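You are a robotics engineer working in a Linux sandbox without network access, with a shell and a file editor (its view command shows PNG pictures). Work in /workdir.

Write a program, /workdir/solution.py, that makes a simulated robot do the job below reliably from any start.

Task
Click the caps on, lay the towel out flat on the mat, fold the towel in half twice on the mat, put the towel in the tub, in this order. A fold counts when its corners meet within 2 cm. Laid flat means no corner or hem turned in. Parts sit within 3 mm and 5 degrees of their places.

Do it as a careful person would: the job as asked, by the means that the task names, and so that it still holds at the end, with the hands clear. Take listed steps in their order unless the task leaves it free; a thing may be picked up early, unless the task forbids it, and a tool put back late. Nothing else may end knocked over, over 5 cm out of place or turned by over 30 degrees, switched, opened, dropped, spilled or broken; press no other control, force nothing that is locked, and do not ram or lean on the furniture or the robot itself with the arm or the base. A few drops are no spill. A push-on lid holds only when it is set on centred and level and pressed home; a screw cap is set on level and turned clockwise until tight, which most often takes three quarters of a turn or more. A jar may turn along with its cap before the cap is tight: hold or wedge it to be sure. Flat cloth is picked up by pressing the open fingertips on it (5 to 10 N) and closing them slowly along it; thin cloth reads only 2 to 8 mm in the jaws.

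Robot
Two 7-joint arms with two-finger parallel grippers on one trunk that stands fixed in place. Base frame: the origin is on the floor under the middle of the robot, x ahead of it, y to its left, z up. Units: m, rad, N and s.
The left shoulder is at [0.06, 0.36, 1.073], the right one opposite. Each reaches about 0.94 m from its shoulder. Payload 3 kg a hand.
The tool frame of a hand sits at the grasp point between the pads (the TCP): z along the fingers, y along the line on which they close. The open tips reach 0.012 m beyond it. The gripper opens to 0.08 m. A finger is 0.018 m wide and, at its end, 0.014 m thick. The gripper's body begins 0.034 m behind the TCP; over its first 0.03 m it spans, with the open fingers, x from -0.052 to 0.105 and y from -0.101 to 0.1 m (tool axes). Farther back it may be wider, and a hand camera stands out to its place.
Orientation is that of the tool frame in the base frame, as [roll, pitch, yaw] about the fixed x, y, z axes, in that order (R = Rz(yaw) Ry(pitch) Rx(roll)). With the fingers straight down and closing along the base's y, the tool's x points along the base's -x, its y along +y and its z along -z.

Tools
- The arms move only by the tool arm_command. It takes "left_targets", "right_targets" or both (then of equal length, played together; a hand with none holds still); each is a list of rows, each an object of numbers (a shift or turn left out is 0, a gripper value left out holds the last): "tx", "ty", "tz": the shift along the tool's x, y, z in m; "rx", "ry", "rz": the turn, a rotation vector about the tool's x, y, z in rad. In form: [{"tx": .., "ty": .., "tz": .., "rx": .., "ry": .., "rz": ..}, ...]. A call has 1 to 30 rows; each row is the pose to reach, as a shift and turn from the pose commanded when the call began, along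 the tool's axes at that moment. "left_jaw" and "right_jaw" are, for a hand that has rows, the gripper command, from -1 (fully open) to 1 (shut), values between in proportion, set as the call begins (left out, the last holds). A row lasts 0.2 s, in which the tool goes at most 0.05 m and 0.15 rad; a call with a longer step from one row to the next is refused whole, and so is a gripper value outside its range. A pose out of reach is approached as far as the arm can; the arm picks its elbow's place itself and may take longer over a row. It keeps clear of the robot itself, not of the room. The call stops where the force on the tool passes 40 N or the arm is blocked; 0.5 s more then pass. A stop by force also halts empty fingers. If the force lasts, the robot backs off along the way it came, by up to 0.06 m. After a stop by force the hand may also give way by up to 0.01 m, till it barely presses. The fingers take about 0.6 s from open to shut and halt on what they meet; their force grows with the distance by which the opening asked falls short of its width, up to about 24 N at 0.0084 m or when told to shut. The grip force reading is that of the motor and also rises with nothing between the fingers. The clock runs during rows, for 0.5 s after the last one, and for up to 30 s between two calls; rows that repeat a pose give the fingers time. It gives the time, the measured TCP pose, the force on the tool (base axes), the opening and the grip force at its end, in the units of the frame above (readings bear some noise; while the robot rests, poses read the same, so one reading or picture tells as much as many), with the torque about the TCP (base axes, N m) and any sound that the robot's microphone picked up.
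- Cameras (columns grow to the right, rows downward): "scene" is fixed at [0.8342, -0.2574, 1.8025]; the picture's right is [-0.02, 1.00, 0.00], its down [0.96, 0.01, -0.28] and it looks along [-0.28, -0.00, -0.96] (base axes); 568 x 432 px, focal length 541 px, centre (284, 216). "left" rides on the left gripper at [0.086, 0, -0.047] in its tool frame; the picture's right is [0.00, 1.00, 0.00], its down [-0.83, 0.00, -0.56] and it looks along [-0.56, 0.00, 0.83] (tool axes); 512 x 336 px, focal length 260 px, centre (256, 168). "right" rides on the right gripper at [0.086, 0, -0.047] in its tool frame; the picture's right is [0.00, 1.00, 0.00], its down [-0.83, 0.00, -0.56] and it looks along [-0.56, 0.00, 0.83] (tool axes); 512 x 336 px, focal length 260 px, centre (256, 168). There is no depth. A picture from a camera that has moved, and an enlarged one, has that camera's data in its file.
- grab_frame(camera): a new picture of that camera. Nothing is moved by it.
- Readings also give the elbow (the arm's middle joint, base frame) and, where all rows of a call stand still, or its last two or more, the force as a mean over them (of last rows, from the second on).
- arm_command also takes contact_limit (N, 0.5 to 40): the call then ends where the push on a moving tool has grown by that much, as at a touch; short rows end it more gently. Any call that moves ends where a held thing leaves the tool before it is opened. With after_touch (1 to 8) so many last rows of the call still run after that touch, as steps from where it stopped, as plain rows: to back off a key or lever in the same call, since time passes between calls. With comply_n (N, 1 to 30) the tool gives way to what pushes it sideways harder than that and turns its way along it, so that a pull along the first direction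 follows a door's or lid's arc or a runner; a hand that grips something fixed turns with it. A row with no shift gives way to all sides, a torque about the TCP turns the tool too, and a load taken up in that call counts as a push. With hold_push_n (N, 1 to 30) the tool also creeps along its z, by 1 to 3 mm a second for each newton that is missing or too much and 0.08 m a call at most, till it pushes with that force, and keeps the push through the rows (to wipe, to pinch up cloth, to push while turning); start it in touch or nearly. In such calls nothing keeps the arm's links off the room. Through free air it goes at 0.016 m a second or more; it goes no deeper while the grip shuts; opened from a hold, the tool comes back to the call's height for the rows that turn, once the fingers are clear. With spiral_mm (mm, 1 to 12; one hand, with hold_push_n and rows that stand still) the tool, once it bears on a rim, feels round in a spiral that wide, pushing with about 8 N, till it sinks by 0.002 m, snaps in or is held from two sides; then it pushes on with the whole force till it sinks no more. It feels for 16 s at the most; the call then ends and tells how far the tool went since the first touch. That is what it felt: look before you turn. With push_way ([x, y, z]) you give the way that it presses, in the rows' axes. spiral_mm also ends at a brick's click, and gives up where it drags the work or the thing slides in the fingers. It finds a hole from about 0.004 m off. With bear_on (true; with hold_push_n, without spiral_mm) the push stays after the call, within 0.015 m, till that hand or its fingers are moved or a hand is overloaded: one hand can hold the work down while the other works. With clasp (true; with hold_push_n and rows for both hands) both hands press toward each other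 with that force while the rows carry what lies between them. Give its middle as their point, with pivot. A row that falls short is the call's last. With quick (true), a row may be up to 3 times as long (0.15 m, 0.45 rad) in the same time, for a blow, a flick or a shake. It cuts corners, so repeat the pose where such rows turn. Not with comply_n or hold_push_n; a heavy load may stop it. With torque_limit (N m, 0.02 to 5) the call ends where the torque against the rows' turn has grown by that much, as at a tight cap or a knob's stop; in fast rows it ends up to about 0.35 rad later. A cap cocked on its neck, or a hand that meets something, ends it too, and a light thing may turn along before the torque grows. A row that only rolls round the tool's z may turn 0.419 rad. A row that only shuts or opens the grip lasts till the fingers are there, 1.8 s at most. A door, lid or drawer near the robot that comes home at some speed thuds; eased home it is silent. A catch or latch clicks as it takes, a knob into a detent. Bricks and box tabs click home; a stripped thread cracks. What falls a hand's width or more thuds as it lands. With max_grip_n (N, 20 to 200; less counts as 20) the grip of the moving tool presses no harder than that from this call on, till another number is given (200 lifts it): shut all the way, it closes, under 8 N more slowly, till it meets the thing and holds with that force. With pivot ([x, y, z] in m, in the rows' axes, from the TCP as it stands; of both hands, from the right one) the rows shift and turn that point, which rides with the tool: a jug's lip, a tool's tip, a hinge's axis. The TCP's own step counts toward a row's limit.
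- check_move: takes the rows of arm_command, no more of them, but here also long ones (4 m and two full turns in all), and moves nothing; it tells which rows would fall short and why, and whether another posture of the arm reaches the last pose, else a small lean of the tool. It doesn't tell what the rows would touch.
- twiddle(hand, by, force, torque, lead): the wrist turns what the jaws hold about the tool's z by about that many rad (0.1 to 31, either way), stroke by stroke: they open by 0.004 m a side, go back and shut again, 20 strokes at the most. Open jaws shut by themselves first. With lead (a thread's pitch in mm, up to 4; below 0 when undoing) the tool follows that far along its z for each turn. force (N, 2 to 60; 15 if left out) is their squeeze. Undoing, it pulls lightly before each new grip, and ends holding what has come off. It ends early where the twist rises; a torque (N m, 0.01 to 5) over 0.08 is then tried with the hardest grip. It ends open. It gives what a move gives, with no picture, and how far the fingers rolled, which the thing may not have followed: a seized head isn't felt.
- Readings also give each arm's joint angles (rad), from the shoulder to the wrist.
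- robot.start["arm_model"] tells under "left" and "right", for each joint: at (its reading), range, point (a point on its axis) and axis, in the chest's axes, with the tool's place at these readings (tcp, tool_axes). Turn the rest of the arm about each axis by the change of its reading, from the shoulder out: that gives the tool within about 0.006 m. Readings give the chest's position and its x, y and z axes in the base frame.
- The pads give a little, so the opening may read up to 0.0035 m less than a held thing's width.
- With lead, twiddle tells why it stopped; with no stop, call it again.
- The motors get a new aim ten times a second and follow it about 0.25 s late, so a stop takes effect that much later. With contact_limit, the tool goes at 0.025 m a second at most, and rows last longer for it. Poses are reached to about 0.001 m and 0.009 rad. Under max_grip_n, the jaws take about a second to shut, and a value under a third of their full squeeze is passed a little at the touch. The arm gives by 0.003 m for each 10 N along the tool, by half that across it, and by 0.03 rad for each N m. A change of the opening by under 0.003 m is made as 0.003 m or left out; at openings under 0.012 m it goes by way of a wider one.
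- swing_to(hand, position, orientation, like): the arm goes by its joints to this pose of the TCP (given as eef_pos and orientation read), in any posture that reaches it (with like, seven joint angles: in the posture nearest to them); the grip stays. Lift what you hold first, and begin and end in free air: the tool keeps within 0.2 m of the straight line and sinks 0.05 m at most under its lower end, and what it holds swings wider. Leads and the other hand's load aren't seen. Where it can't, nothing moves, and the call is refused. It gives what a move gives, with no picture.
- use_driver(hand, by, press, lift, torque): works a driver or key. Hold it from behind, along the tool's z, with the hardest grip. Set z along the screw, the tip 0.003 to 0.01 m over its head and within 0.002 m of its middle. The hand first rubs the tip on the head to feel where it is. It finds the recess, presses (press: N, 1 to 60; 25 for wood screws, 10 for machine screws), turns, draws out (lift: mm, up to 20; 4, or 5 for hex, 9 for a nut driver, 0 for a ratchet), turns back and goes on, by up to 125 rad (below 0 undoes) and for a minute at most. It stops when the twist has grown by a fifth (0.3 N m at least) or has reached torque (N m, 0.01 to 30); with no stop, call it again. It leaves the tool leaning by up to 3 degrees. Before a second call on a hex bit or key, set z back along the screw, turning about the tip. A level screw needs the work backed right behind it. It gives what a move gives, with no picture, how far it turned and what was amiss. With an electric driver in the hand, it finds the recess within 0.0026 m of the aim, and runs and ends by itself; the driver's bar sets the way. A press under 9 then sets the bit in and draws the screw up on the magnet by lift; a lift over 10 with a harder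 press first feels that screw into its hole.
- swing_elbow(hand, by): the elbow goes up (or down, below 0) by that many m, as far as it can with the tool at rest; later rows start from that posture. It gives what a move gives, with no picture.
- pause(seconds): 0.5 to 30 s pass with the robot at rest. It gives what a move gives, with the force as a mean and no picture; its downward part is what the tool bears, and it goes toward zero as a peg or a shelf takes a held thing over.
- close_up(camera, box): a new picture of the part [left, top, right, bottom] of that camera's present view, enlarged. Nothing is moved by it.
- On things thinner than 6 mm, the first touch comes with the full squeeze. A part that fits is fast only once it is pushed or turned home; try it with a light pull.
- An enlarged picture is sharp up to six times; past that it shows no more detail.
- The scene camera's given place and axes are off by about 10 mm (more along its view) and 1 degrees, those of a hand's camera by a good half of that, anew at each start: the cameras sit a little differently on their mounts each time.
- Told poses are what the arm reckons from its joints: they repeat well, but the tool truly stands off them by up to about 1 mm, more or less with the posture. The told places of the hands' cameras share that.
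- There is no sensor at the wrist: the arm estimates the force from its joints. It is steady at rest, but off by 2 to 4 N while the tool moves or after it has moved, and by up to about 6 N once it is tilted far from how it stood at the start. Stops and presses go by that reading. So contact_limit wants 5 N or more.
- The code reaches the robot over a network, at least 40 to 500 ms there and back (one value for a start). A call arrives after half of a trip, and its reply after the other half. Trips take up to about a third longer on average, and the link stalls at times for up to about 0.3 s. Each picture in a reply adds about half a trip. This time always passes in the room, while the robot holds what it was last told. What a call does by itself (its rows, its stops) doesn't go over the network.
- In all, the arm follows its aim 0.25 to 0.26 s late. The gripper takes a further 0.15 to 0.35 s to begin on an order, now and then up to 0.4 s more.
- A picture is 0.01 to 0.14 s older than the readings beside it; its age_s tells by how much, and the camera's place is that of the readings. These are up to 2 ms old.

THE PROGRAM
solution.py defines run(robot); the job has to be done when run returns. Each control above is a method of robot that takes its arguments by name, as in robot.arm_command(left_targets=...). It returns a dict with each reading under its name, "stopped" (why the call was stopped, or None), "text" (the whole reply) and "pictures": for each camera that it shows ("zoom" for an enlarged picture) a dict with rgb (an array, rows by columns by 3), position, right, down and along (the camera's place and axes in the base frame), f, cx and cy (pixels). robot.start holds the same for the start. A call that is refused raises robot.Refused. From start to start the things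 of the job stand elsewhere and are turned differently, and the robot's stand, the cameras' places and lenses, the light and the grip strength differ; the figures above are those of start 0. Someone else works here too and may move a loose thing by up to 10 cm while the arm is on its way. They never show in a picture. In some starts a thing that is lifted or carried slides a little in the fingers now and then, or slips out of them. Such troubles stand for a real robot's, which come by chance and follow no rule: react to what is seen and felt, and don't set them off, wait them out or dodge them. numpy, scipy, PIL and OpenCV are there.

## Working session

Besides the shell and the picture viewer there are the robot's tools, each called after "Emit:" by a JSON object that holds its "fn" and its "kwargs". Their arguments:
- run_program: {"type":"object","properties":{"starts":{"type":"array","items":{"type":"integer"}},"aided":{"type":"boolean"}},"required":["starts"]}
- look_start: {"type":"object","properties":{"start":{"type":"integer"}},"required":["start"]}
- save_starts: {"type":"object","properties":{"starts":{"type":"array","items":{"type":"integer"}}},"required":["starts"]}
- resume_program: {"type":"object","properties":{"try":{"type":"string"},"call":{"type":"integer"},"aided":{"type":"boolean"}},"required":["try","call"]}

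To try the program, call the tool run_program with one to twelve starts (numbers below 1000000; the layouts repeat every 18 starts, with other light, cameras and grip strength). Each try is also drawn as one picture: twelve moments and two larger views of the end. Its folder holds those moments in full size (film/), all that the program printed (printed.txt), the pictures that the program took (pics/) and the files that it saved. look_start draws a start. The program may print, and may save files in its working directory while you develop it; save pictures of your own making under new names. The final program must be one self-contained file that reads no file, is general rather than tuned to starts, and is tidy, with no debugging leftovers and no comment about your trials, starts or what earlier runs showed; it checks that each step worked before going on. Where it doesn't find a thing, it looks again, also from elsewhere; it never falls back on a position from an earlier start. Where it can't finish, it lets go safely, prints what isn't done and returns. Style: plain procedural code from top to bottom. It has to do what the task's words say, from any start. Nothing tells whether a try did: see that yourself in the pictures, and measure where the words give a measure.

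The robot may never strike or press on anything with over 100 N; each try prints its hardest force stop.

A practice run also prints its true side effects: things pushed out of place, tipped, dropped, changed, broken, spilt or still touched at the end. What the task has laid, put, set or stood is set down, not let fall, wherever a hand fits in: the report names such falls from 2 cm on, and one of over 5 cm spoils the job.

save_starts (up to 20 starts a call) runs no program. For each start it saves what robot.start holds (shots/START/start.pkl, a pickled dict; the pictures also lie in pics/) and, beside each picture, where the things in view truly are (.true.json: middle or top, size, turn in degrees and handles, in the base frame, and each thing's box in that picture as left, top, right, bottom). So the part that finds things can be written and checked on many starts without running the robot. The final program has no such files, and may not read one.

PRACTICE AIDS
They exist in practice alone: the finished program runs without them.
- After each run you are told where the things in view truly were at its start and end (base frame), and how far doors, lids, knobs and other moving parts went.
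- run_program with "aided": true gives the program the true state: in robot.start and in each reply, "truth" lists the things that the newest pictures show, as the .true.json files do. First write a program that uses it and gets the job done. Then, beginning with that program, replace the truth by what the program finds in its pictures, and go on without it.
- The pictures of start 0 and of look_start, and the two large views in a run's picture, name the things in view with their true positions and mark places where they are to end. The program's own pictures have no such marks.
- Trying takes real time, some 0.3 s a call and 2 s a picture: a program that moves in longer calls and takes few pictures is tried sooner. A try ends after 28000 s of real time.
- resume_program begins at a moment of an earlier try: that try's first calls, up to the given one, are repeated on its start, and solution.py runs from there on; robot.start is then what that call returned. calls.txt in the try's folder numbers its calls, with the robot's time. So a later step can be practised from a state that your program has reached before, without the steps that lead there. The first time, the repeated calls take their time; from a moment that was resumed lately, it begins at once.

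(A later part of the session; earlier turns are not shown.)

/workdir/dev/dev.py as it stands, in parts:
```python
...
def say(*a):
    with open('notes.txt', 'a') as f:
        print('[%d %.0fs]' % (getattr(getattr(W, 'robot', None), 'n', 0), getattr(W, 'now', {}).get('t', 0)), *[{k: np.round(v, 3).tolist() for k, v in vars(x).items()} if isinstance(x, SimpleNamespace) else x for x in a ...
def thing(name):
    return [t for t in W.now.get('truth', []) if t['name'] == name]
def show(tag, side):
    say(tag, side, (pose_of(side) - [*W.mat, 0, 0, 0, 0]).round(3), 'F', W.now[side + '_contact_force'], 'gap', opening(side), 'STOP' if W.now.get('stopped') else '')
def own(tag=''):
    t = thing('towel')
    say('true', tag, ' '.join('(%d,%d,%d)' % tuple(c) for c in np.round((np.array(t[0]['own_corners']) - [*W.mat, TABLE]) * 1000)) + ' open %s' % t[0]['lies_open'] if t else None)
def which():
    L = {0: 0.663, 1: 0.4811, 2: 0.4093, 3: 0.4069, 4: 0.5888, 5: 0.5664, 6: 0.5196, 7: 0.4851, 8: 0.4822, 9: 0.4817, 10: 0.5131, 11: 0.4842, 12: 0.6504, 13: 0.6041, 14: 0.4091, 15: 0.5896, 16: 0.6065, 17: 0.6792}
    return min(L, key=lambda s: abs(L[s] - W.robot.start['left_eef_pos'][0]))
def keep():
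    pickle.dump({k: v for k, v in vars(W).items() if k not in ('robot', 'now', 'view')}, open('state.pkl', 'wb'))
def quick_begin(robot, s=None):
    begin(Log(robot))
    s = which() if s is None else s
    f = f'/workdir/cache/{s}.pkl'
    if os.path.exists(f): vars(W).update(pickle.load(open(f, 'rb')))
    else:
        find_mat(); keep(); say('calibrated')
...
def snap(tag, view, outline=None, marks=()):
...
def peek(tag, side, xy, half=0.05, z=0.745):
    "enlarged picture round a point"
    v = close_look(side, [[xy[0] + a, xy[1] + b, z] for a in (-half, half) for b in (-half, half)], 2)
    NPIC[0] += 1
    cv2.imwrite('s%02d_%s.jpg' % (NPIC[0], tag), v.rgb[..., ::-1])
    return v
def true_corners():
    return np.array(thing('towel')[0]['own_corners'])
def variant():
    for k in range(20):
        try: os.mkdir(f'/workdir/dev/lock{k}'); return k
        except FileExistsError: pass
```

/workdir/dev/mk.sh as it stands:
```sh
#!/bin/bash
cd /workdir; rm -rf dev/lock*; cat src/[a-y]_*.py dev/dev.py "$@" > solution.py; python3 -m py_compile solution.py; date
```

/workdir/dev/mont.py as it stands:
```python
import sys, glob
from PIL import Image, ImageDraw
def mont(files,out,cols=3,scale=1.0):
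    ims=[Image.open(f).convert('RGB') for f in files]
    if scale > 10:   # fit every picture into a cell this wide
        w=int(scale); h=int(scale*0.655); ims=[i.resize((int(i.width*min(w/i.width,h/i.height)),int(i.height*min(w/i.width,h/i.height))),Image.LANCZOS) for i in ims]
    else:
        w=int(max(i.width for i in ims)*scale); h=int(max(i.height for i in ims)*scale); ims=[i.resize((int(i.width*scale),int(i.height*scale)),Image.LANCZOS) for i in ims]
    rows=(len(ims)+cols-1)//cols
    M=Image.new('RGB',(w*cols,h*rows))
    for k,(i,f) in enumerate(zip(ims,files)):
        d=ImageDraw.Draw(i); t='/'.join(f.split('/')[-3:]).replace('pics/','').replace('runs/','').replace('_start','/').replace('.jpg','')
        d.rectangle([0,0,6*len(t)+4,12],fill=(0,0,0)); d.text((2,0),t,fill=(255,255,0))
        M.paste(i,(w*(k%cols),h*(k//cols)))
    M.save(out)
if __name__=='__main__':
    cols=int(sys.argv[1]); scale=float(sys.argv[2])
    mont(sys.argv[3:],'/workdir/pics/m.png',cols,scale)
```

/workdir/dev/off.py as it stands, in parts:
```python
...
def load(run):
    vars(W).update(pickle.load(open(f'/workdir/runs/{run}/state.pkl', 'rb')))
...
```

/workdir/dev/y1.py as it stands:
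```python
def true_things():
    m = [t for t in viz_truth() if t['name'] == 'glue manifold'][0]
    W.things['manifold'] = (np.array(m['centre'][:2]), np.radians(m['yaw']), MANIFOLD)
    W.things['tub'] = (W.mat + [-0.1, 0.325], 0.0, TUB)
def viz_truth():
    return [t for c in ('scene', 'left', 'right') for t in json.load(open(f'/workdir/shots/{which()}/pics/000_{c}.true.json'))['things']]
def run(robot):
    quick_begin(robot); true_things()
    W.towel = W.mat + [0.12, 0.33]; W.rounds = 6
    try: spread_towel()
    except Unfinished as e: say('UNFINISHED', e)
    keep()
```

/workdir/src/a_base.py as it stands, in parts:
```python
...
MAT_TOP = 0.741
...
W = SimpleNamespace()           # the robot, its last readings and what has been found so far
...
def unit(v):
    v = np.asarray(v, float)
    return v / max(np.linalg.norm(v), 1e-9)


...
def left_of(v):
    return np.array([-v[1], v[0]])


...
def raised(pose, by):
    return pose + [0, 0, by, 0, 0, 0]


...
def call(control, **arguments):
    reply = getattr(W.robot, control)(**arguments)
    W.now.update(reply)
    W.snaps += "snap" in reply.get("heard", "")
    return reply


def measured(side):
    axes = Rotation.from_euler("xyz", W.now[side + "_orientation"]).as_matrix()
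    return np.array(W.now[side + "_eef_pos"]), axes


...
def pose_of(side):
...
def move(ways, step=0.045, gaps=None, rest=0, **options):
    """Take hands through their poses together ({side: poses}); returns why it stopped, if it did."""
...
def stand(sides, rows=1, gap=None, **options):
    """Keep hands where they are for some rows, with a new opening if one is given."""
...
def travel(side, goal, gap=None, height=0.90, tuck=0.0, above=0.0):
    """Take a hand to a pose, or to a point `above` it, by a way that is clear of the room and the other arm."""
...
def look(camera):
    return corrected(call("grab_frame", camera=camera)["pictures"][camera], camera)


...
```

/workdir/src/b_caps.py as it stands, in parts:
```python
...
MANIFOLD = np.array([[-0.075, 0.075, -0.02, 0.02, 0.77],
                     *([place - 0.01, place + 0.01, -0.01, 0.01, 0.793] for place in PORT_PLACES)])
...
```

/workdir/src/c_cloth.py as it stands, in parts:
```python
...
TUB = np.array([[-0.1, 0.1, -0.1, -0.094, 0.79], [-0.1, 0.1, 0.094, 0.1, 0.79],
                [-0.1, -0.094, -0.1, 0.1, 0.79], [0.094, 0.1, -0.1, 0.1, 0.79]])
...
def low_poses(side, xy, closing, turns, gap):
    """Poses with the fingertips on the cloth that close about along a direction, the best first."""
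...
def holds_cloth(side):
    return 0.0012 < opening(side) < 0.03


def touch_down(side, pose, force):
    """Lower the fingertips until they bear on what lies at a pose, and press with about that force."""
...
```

View /workdir/pics/m.png

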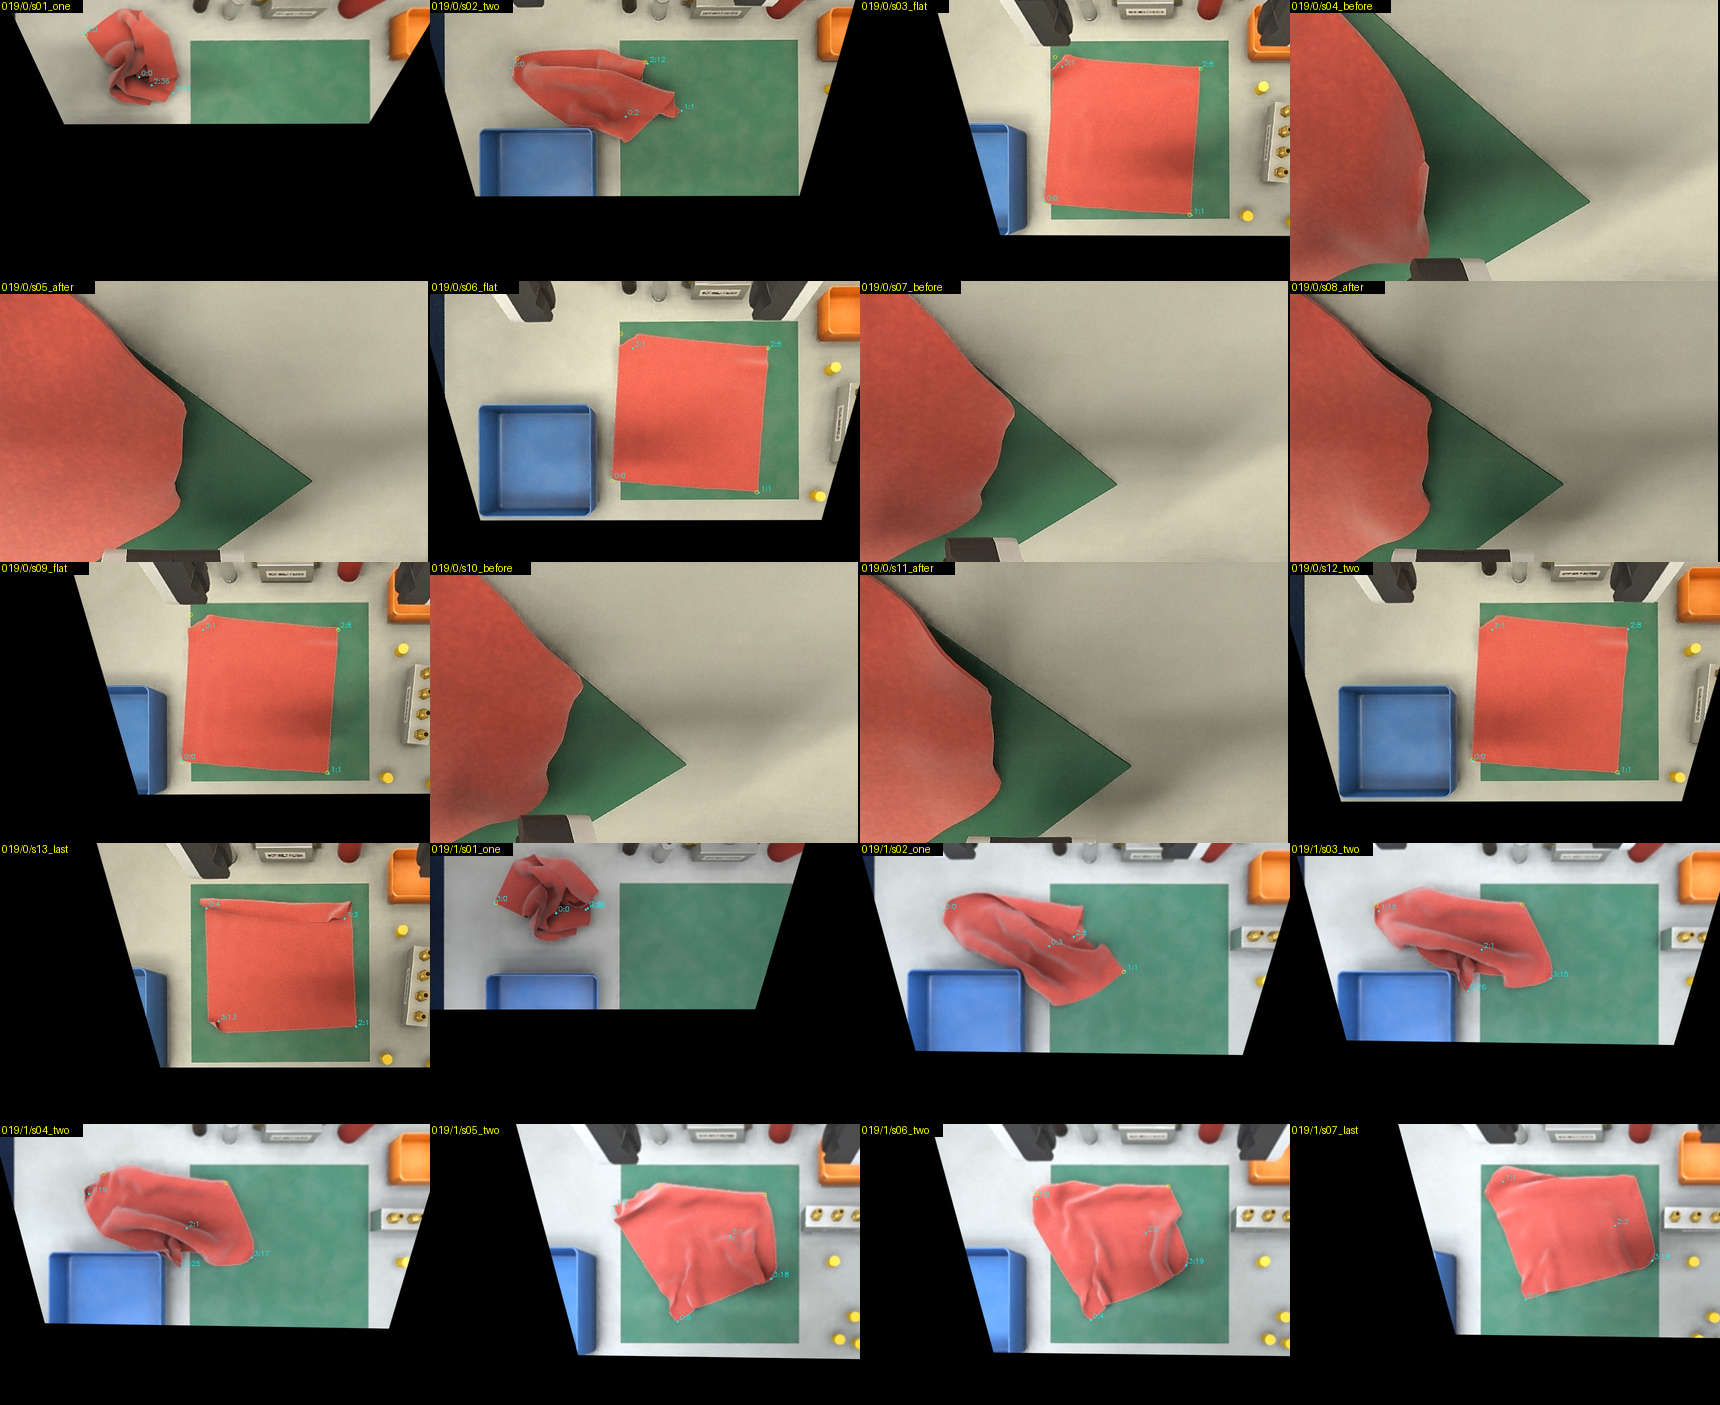

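```bash
cd /workdir && for s in 10 13 15; do echo == $s; grep -v "pair\|lay 0" runs/019_start$s/notes.txt | cut -c1-170; done; python3 dev/mont.py 5 344 runs/019_start2/s*.jpg runs/019_start10/s*.jpg runs/019_start13/s*.jpg runs/019_start15/s*.jpg
```

```text
== 10
[10 13s] SEEN 0.285 [0.158 0.2   0.128 0.167] [0.038 0.011 0.002 0.014] (36,224:0) (161,389:81) (97,189:0) (110,357:0) (67,343:0) (221,285:2) (107,353:0) (33,322:0)
[10 13s] true  (82,286,1) (70,211,4) (71,226,9) (162,392,1) open 0.29
[17 26s] pinch [-0.001  0.001] 0.0 left [ 0.159  0.373  0.754 -0.22   0.001 -0.008] F [-1.9, -0.7, 8.3] gap 0.0029 
[30 51s] SEEN 0.418 [0.312 0.166 0.195 0.255] [0.013 0.005 0.092 0.038] (-54,210:0) (61,70:84) (143,127:14) (145,381:4) (88,390:0)
[30 51s] true  (-44,197,1) (60,68,3) (-7,178,4) (127,389,1) open 0.43
[38 72s] pinch [ 0.01  -0.033] 0.0 left [ 0.144  0.339  0.755 -0.896 -0.    -0.005] F [-1.9, -0.3, 6.9] gap 0.0022 
[46 87s] pinch [0.02  0.019] 0.0 right [ 0.147  0.152  0.757  0.601 -0.005  0.003] F [-4.7, 0.9, 8.6] gap 0.0068 
[50 96s] true hang 0.237 (8,35,87) (38,-177,252) (-77,-37,260) (-5,180,295) open 0.2
[66 125s] SEEN 0.815 [0.301 0.233 0.266 0.27 ] [0.002 0.002 0.007 0.027] (-249,-81:87) (88,27:76) (-44,-190:43) (-123,172:0)
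[66 125s] true  (91,29,3) (-49,-188,15) (-252,-80,1) (-125,171,13) open 0.8
[74 145s] pinch [0.002 0.006] 0.0 left [-0.116  0.161  0.756  0.961  0.117  0.166] F [1.4, -2.0, 5.4] gap 0.0022 
[82 160s] pinch [-0.001  0.   ] 0.0 right [-0.235 -0.076  0.754 -1.248  0.005  0.004] F [1.3, 0.5, 1.4] gap 0.0022 
[86 168s] true hang 0.274 (24,143,65) (3,-144,60) (0,-127,319) (-15,148,346) open 0.1
[102 195s] SEEN 0.967 [0.3   0.266 0.285 0.292] [0.004 0.001 0.003 0.012] (116,-143:85) (120,144:86) (-170,135:22) (-146,-146:43)
[102 195s] true  (121,145,5) (117,-145,4) (-147,-148,2) (-172,137,9) open 0.95
[110 216s] pinch [-0.  0.] 0.0 left [ 0.109  0.133  0.757 -3.957  0.412 -0.439] F [-3.0, 2.0, 7.6] gap 0.0018 
[118 231s] pinch [0.001 0.   ] 0.0 right [ 0.107 -0.13   0.755  0.753  0.001 -0.001] F [-2.7, 3.4, 7.7] gap 0.0025 
[122 238s] true hang 0.259 (4,133,328) (0,-122,319) (-12,-153,58) (-8,134,52) open 0.1
[135 263s] SEEN 1.010 [0.294 0.295 0.289 0.289] [0.006 0.012 0.001 0.004] (-136,152:24) (154,145:58) (-146,-135:69)
[135 263s] true  (150,139,18) (137,-132,7) (-149,-136,2) (-137,152,8) open 0.97
[142 274s] rubbed right [-0.142 -0.131  0.755 -0.803  0.003 -0.004] F [2.0, 1.8, 2.9] gap 0.0004 
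[144 275s] true  (150,139,17) (137,-132,7) (-149,-135,2) (-137,152,8) open 0.97
[152 287s] rubbed right [ 0.136 -0.13   0.756  0.78  -0.004  0.001] F [-2.8, 2.7, 4.5] gap 0.0 
[154 288s] true  (155,137,14) (137,-134,2) (-142,-140,2) (-135,150,9) open 0.99
[164 302s] SEEN 1.018 [0.295 0.296 0.291 0.292] [0.004 0.016 0.004 0.006] (-134,148:17) (153,143:70) (-139,-140:70) (156,-117:0) (121,-148:0)
[164 302s] true  (155,137,14) (137,-134,2) (-142,-140,2) (-135,150,9) open 0.99
[171 314s] rubbed right [ 0.144 -0.134  0.757  0.782  0.139  0.137] F [-1.8, 3.8, 3.3] gap 0.0004 
[173 315s] true  (155,137,14) (135,-133,2) (-142,-140,2) (-135,150,9) open 0.99
[181 327s] rubbed right [-0.13   0.144  0.757  0.77   0.293  0.277] F [1.9, -0.3, 1.6] gap 0.0 
[183 328s] true  (155,137,14) (135,-133,2) (-142,-140,2) (-136,151,3) open 0.99
[190 339s] UNFINISHED the towel does not lie flat
== 13
[7 7s] SEEN 0.302 [0.155 0.2   0.146 0.176] [0.035 0.028 0.004 0.013] (173,452:72) (70,267:0) (135,239:0) (76,386:0) (239,346:0) (51,364:0)
[7 7s] true  (104,332,1) (87,273,27) (105,266,18) (173,456,1) open 0.31
[14 18s] pinch [-0.     0.001] 0.0 left [ 0.173  0.437  0.754 -0.102  0.005 -0.002] F [0.2, -0.3, 5.8] gap 0.0024 
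[30 44s] SEEN 0.552 [0.333 0.222 0.388 0.134] [0.019 0.128 0.026 0.04 ] (23,52:78) (175,125:7) (-29,123:7) (151,390:0) (-6,182:0) (106,398:0)
[30 44s] true  (27,194,1) (21,51,2) (122,132,16) (126,387,1) open 0.55
[38 60s] pinch [-0.001 -0.004] 0.0 left [ 0.142  0.373  0.754 -0.714  0.001  0.001] F [-1.1, 0.5, 7.0] gap 0.0024 
[46 72s] pinch [0.022 0.01 ] 0.0 right [0.185 0.147 0.755 0.195 0.002 0.002] F [0.9, 0.5, 7.8] gap 0.0088 
[50 79s] true hang 0.227 (8,131,59) (0,-143,101) (12,-89,348) (3,150,316) open 0.11
[64 101s] POSTURE [0.54 0.02 0.02 2.01 0.16 1.37 0.51] [0.42 0.02 0.15 2.01 0.16 1.37 0.51]
[66 103s] SEEN 0.810 [0.268 0.207 0.304 0.287] [0.012 0.006 0.015 0.027] (-164,-117:0) (56,-141:17) (103,134:77) (-140,-123:0) (-148,158:0) (-175,127:0)
[66 103s] true  (104,141,2) (57,-141,2) (-167,-117,6) (-150,142,17) open 0.8
[74 148s] pinch [-0.001  0.004] 0.0 left [ 0.088  0.129  0.755 -1.027 -0.003 -0.006] F [-3.6, -2.1, 8.0] gap 0.0018 
[90 171s] SEEN 0.411 [0.441 0.129 0.227 0.213] [0.021 0.053 0.023 0.033] (-77,47:0) (134,390:0) (84,102:0) (154,374:0) (143,174:0)
[90 171s] true  (128,392,12) (79,175,2) (-78,47,4) (22,181,3) open 0.43
[98 217s] pinch [-0.027  0.024] 0.0 left [ 0.116  0.388  0.754  1.938  0.071 -0.181] F [-0.9, -0.9, 7.3] gap 0.0018 
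[106 230s] pinch [-0.001  0.003] 0.0 right [0.129 0.185 0.756 1.217 0.07  0.187] F [-2.6, -0.9, 7.8] gap 0.0024 
[110 236s] true hang 0.218 (0,139,331) (13,-85,272) (-28,-151,46) (-23,93,80) open 0.1
[123 256s] SEEN 0.955 [0.296 0.295 0.271 0.288] [0.003 0.038 0.004 0.025] (144,124:0) (-170,-145:79) (-111,139:0) (60,-159:0) (133,-71:0)
[123 256s] true  (136,126,18) (68,-98,2) (-173,-146,2) (-116,117,15) open 0.93
[131 271s] pinch [0.004 0.002] 0.0 left [-0.102  0.125  0.757  0.374  0.375  0.14 ] F [-6.5, -0.7, 12.2] gap 0.0056 
[139 280s] ODD stopped in row 3 (right hand): the force on the tool passed its limit at 40 N (the reading []
[139 283s] pinch [-0.001  0.014] 0.0 right [-0.16  -0.122  0.755 -0.871  0.004  0.001] F [-2.1, -0.6, 1.1] gap 0.0018 STOP
[143 292s] true hang 0.274 (31,210,92) (-7,-52,46) (0,-107,318) (-9,164,349) open 0.09
[156 312s] SEEN 0.987 [0.292 0.29  0.291 0.287] [0.001 0.002 0.03  0.007] (-165,-53:80) (-105,221:13) (123,-111:27) (171,133:0) (104,188:0)
[156 312s] true  (-107,225,1) (-169,-53,5) (115,-108,16) (146,154,2) open 0.96
[163 322s] rubbed right [ 0.167  0.163  0.757 -0.987  0.105 -0.169] F [-4.1, -1.0, 3.8] gap 0.0 
[165 323s] true  (-107,225,1) (-169,-53,5) (115,-108,15) (148,154,2) open 0.99
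[175 333s] UNFINISHED the towel does not lie flat
== 15
[7 7s] SEEN 0.270 [0.191 0.138 0.18  0.14 ] [0.022 0.017 0.038 0.02 ] (116,257:0) (164,234:0) (135,376:0) (220,431:0) (259,400:0) (100,351:0)
[7 7s] true  (150,317,1) (152,243,3) (132,272,21) (211,417,1) open 0.28
[14 21s] pinch [-0.001 -0.   ] 0.0 left [ 0.216  0.416  0.753 -0.234  0.003 -0.004] F [1.4, 0.1, 6.4] gap 0.0027 
[22 38s] POSTURE [0.43 0.07 0.03 2.   0.13 1.35 0.42] [0.26 0.06 0.22 2.   0.12 1.34 0.43]
[27 46s] SEEN 0.409 [0.318 0.152 0.322 0.126] [0.067 0.009 0.008 0.05 ] (159,345:42) (-26,66:67) (-62,169:0) (54,59:1) (105,366:1) (-41,207:0) (-57,147:0)
[27 46s] true  (-48,204,14) (-31,69,12) (-25,194,5) (127,349,1) open 0.41
[35 63s] pinch [0. 0.] 0.0 left [ 0.146  0.338  0.754 -1.129 -0.001 -0.002] F [-1.0, 0.1, 7.1] gap 0.0027 
[43 77s] pinch [0. 0.] 0.0 right [0.048 0.074 0.756 0.526 0.005 0.001] F [-0.9, -1.5, 6.2] gap 0.0032 
[47 85s] true hang 0.344 (-33,37,165) (-52,-162,318) (-54,-2,239) (0,192,318) open 0.28
[58 105s] POSTURE [-0.11  0.09 -0.01  1.96 -0.03  1.39 -0.11] [ 0.04  0.09 -0.16  1.96 -0.02  1.39 -0.11]
[60 110s] SEEN 0.694 [0.286 0.282 0.204 0.302] [0.002 0.011 0.051 0.036] (84,-191:84) (-70,32:77) (174,179:0) (131,205:4) (182,-103:0)
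[60 110s] true  (-73,32,2) (83,-194,4) (47,-24,6) (130,192,1) open 0.66
[68 126s] pinch [-0.001  0.002] 0.0 left [-0.054  0.033  0.756 -1.652 -0.016 -0.203] F [2.1, -0.9, 7.4] gap 0.0 
[75 138s] pinch [-0.004  0.001] 0.005 left [-0.052  0.031  0.756 -1.656 -0.012 -0.201] F [4.2, -0.9, 6.3] gap 0.0024 
[83 152s] pinch [-0.    -0.001] 0.0 right [ 0.088 -0.176  0.754 -0.14   0.001  0.008] F [-1.1, -1.2, 5.8] gap 0.0024 
[87 158s] true hang 0.237 (-2,132,314) (0,-108,317) (3,-116,65) (-39,163,93) open 0.12
[92 173s] ODD  ['left hand out of reach, approached as far as the arm can: row 2 (row 2: the arm would me
[100 186s] SEEN 0.844 [0.291 0.262 0.288 0.238] [0.001 0.014 0.005 0.02 ] (138,160:0) (139,-128:0) (-103,-118:91) (-65,172:0)
[100 186s] true  (93,136,3) (129,-111,18) (-105,-121,2) (-74,160,25) open 0.83
[108 202s] pinch [-0.002  0.001] 0.0 left [-0.059  0.158  0.756 -1.946  0.076  0.178] F [1.5, -0.1, 7.8] gap 0.0027 
[116 215s] pinch [-0.003  0.001] 0.0 right [-0.094 -0.105  0.754 -0.809  0.004 -0.003] F [1.7, 1.5, 5.4] gap 0.0022 
[120 221s] true hang 0.254 (27,165,69) (3,-102,69) (0,-100,318) (0,161,342) open 0.1
[128 237s] POSTURE [ 0.17 -0.07 -0.01  2.16  0.05  1.35  0.15] [ 0.02 -0.07  0.14  2.16  0.06  1.35  0.14]
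[136 248s] SEEN 0.900 [0.29  0.262 0.293 0.263] [0.016 0.003 0.014 0.014] (107,-111:44) (-136,168:3) (132,137:0) (-120,-110:0) (122,163:0)
[136 248s] true  (-131,160,2) (-144,-96,8) (84,-102,8) (138,153,2) open 0.89
[150 272s] SEEN 0.899 [0.29  0.262 0.293 0.264] [0.016 0.003 0.014 0.014] (106,-112:57) (-136,168:3) (131,135:0) (119,165:0)
[150 272s] true  (-131,160,2) (-144,-96,8) (84,-102,8) (138,153,2) open 0.89
[158 317s] pinch [ 0.016 -0.011] 0.0 left [ 0.123  0.143  0.756 -0.823  0.127 -0.147] F [-3.9, 0.2, 7.9] gap 0.0111 
[166 332s] pinch [0.003 0.006] 0.0 right [ 0.1   -0.093  0.755  0.76   0.005  0.002] F [-3.0, 3.0, 5.0] gap 0.003 
[170 338s] true hang 0.239 (15,142,56) (-13,-128,72) (1,-122,317) (4,129,313) open 0.1
[186 368s] UNFINISHED the towel does not lie flat
```

View /workdir/pics/m.png

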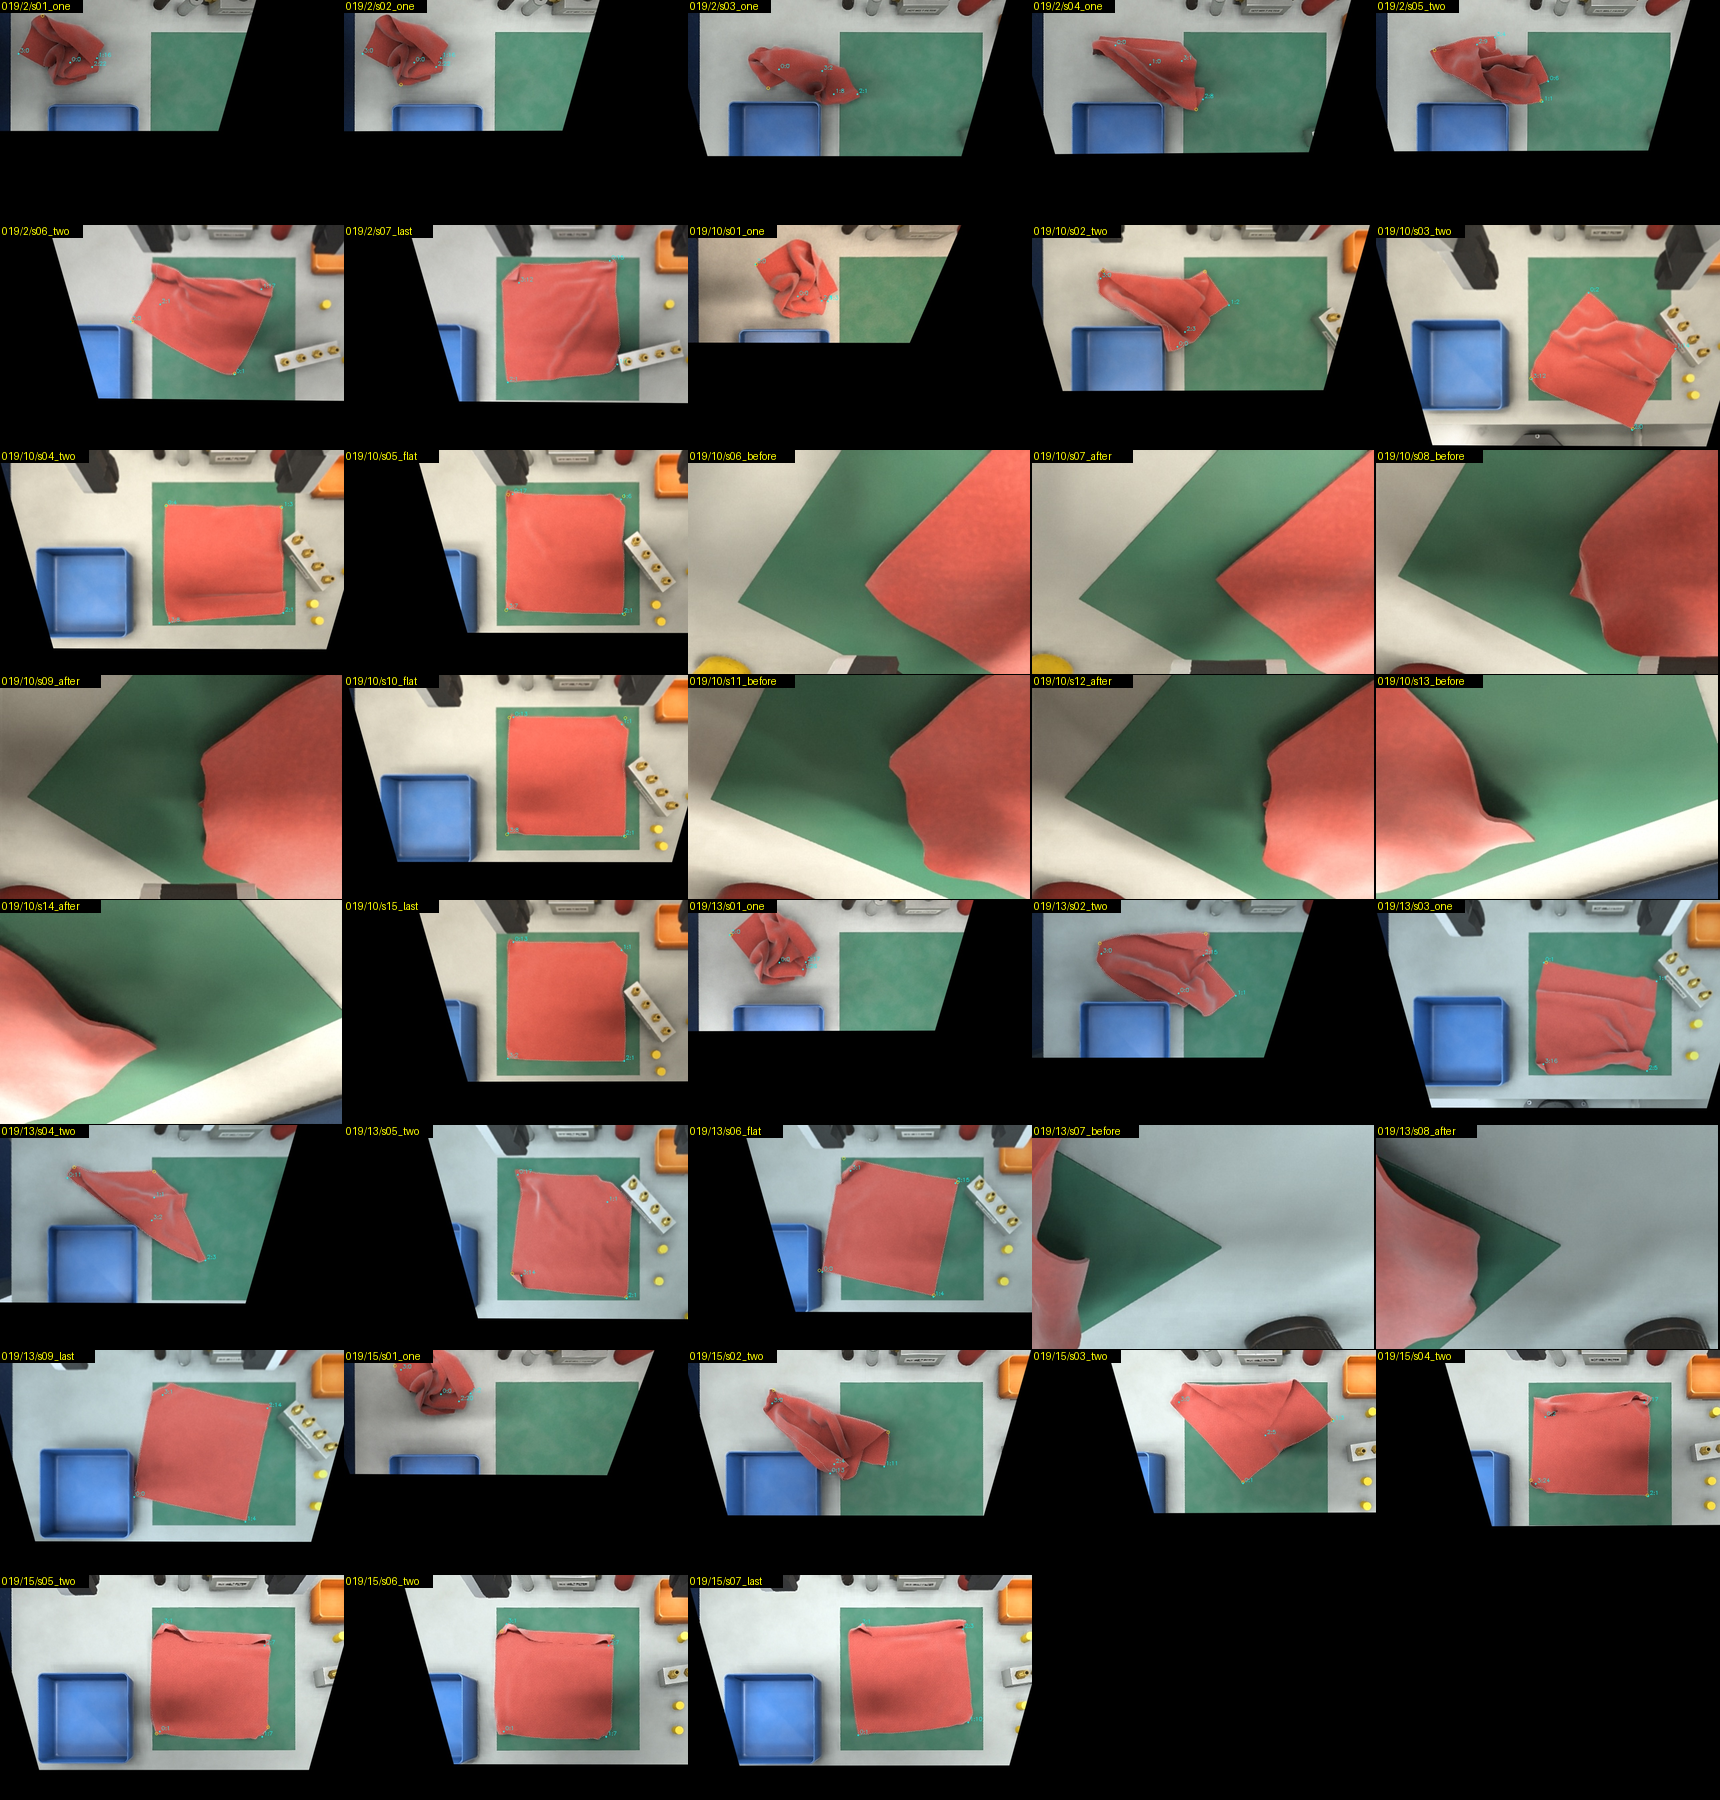

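```bash
cd /workdir && sed -n 1,62p runs/019_start0/calls.txt | cut -c1-110 | awk 'NR%1==0' | head -70; python3 - <<'EOF'
import json
L=[json.loads(l) for l in open('/workdir/runs/019_start0/log.jsonl')]
print([ (l['n'],l['call'], 'truth' in l['r']) for l in L[:12]])
print(L[3]['r'].keys())
EOF
```

```text
1 1.2 s swing_to
2 3.1 s swing_to
3 4.0 s arm_command
4 4.2 s grab_frame
5 5.6 s swing_to
6 6.5 s arm_command
7 6.7 s grab_frame
8 8.8 s swing_to
9 10.2 s arm_command
10 10.4 s grab_frame
11 11.5 s arm_command
12 14.6 s arm_command
13 15.5 s arm_command
14 17.9 s arm_command
15 19.0 s arm_command
16 23.9 s arm_command
17 28.0 s arm_command
18 29.5 s arm_command
19 30.8 s arm_command
20 31.9 s arm_command
21 34.8 s swing_to
22 38.6 s swing_to
23 39.5 s arm_command
24 39.7 s grab_frame
25 41.1 s swing_to
26 42.0 s arm_command
27 42.2 s grab_frame
28 46.2 s swing_to
29 49.3 s swing_to
30 51.0 s arm_command
31 51.1 s grab_frame
32 52.2 s arm_command
33 55.1 s arm_command
34 56.0 s arm_command
35 58.7 s arm_command
36 59.7 s arm_command
37 62.6 s swing_to
38 64.0 s arm_command
39 64.2 s grab_frame
40 65.4 s arm_command
41 68.3 s arm_command
42 69.2 s arm_command
43 71.9 s arm_command
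44 72.9 s arm_command
45 76.9 s arm_command
46 79.5 s arm_command
47 79.7 s grab_frame
48 83.1 s arm_command
49 86.7 s arm_command
50 88.2 s arm_command
51 89.6 s arm_command
52 90.7 s arm_command
53 94.3 s swing_to
54 95.4 s arm_command
55 97.8 s swing_to
56 99.3 s arm_command
57 99.5 s grab_frame
58 100.8 s swing_to
59 101.7 s arm_command
60 101.9 s grab_frame
61 104.5 s swing_to
62 105.6 s arm_command
[(0, 'start', True), (1, 'swing_to', True), (2, 'swing_to', True), (3, 'arm_command', True), (4, 'grab_frame', True), (5, 'swing_to', True), (6, 'arm_command', True), (7, 'grab_frame', True), (8, 'swing_to', True), (9, 'arm_command', True), (10, 'grab_frame', True), (11, 'arm_command', True)]
dict_keys(['stopped', 't', 'left_eef_pos', 'left_orientation', 'left_contact_force', 'left_torque', 'left_finger_gap', 'left_finger_force', 'left_joint angles', 'left_elbow', 'right_eef_pos', 'right_orientation', 'right_contact_force', 'right_torque', 'right_finger_gap', 'right_finger_force', 'right_joint angles', 'right_elbow', "left joints allow a turn about the tool's z of", 'chest position', 'chest axes', 'truth'])
```

```bash
cd /workdir && cat >> dev/dev.py <<'EOF'
def replay(run, numbers):
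    L = [json.loads(l) for l in open(f'/workdir/runs/{run}/log.jsonl')]
    for n in numbers:
        if L[n]['call'] not in ('grab_frame', 'close_up'): call(L[n]['call'], **L[n]['kw'])
def true_things():
    T = [t for c in ('scene', 'left', 'right') for t in json.load(open(f'/workdir/shots/{which()}/pics/000_{c}.true.json'))['things']]
    m = [t for t in T if t['name'] == 'glue manifold'][0]
    W.things['manifold'] = (np.array(m['centre'][:2]), np.radians(m['yaw']), MANIFOLD)
    W.things['tub'] = (W.mat + [-0.1, 0.325], 0.0, TUB)
def tcorner(k):
    C = true_corners()[:, :2]
    return C[k], unit(C[k - 2] - C[k])
def tstate(tag, k):
    if not thing('towel'): return say(tag, 'unseen')
    C = true_corners()
    say(tag, 'k%d' % k, 'sides %d %d diag %d z %d' % tuple(1000 * v for v in (*(np.linalg.norm(C[k, :2] - C[(k + j) % 4, :2]) for j in (1, 3, 2)), C[k, 2] - MAT_TOP)), ((C[k, :2] - W.mat) * 1000).round())
EOF
python3 - <<'EOF'
s=open('/workdir/dev/y1.py').read()
s=s[s.index('def run'):]
open('/workdir/dev/y1.py','w').write(s)
EOF
cat > dev/y3.py <<'EOF'
R = 'right'
def press_at(xy, i, n=6):
    pose = low_poses(R, xy, i, (0.0, 1.57, 0.8, -0.8), 0.0)[0]
    travel(R, pose, 0.0, 0.80, above=0.04); touch_down(R, pose, n); move({R: raised(pose, 0.045)})
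def perp(k, d, g):
    tag = 'p%d_%d_%d' % (k, d * 1000, g * 1000)
    c, i = tcorner(k); tstate(tag + ' before', k)
    pose = low_poses(R, c + d * i, left_of(i), (0.0,), 2 * g)[0]
    travel(R, pose, 2 * g, 0.80, above=0.025)
    touch_down(R, pose, 6)
    stand([R], 3, 0.0, hold_push_n=7, push_way=(-measured(R)[1][2]).tolist(), max_grip_n=20)
    show(tag, R); peek(tag + '_in', R, c + d * i, 0.035)
    if holds_cloth(R):
        move({R: pose + [*(0.06 * i), 0.12, 0, 0, 0]}, rest=2); peek(tag + '_up', R, c + (d + 0.06) * i, 0.035, 0.86); tstate('up', k)
        move({R: pose + [*(-0.005 * i), 0.003, 0, 0, 0]}, step=0.03)
    stand([R], 2, 0.04); move({R: raised(pose, 0.045)}, step=0.03)
    peek(tag + '_off', R, c + d * i, 0.04); tstate('off', k)
    c, i = tcorner(k)
    press_at(c + d * i, left_of(i)); peek(tag + '_pr', R, c + d * i, 0.04); tstate('pressed', k)
def untuck(k, start, length, n, across):
    tag = 'u_%d_%d_%d_%d' % (start * 1000, length * 1000, n, across)
    c, i = tcorner(k); tstate(tag + ' before', k)
    pose = low_poses(R, c + start * i, left_of(i) if across else i, (0.0,), 0.0)[0]
    travel(R, pose, 0.0, 0.80, above=0.04); peek(tag + '_0', R, c, 0.04)
    touch_down(R, pose, n); here = pose_of(R)
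    move({R: here + [*(length * i), -0.0003 * n, 0, 0, 0]}, step=0.006); show('slid', R)
    move({R: raised(pose, 0.045)}); peek(tag + '_1', R, c + 0.02 * i, 0.05); tstate('stroked', k)
    c, i = tcorner(k)
    press_at(c + 0.02 * i, i); peek(tag + '_2', R, c + 0.02 * i, 0.05); tstate('pressed', k)
def run(robot):
    v = variant()
    quick_begin(robot, 0); true_things()
    replay('019_start0', [1, *range(8, 21), *range(29, 58)])
    W.view = look(R); snap('flat', W.view); own('v%d' % v)
    P = [(d, min(d + e, 0.04)) for d in (0.015, 0.022, 0.03) for e in (-0.004, 0.004, 0.012)] + [(0.038, 0.04), (0.01, 0.02), (0.022, 0.026)]
    U = [(s, l, n, a) for s in (-0.018, -0.005, 0.008) for l, n, a in ((0.03, 6, 0), (0.05, 6, 0), (0.04, 3, 1), (0.04, 12, 1))]
    for job in (lambda: perp(1, *P[v]), lambda: perp(2, *P[(v + 5) % 12]), lambda: untuck(3, *U[v])):
        try: job()
        except IndexError: say('no pose')
    keep()
EOF
dev/mk.sh dev/y3.py
```

```text
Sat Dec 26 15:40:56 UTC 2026
```

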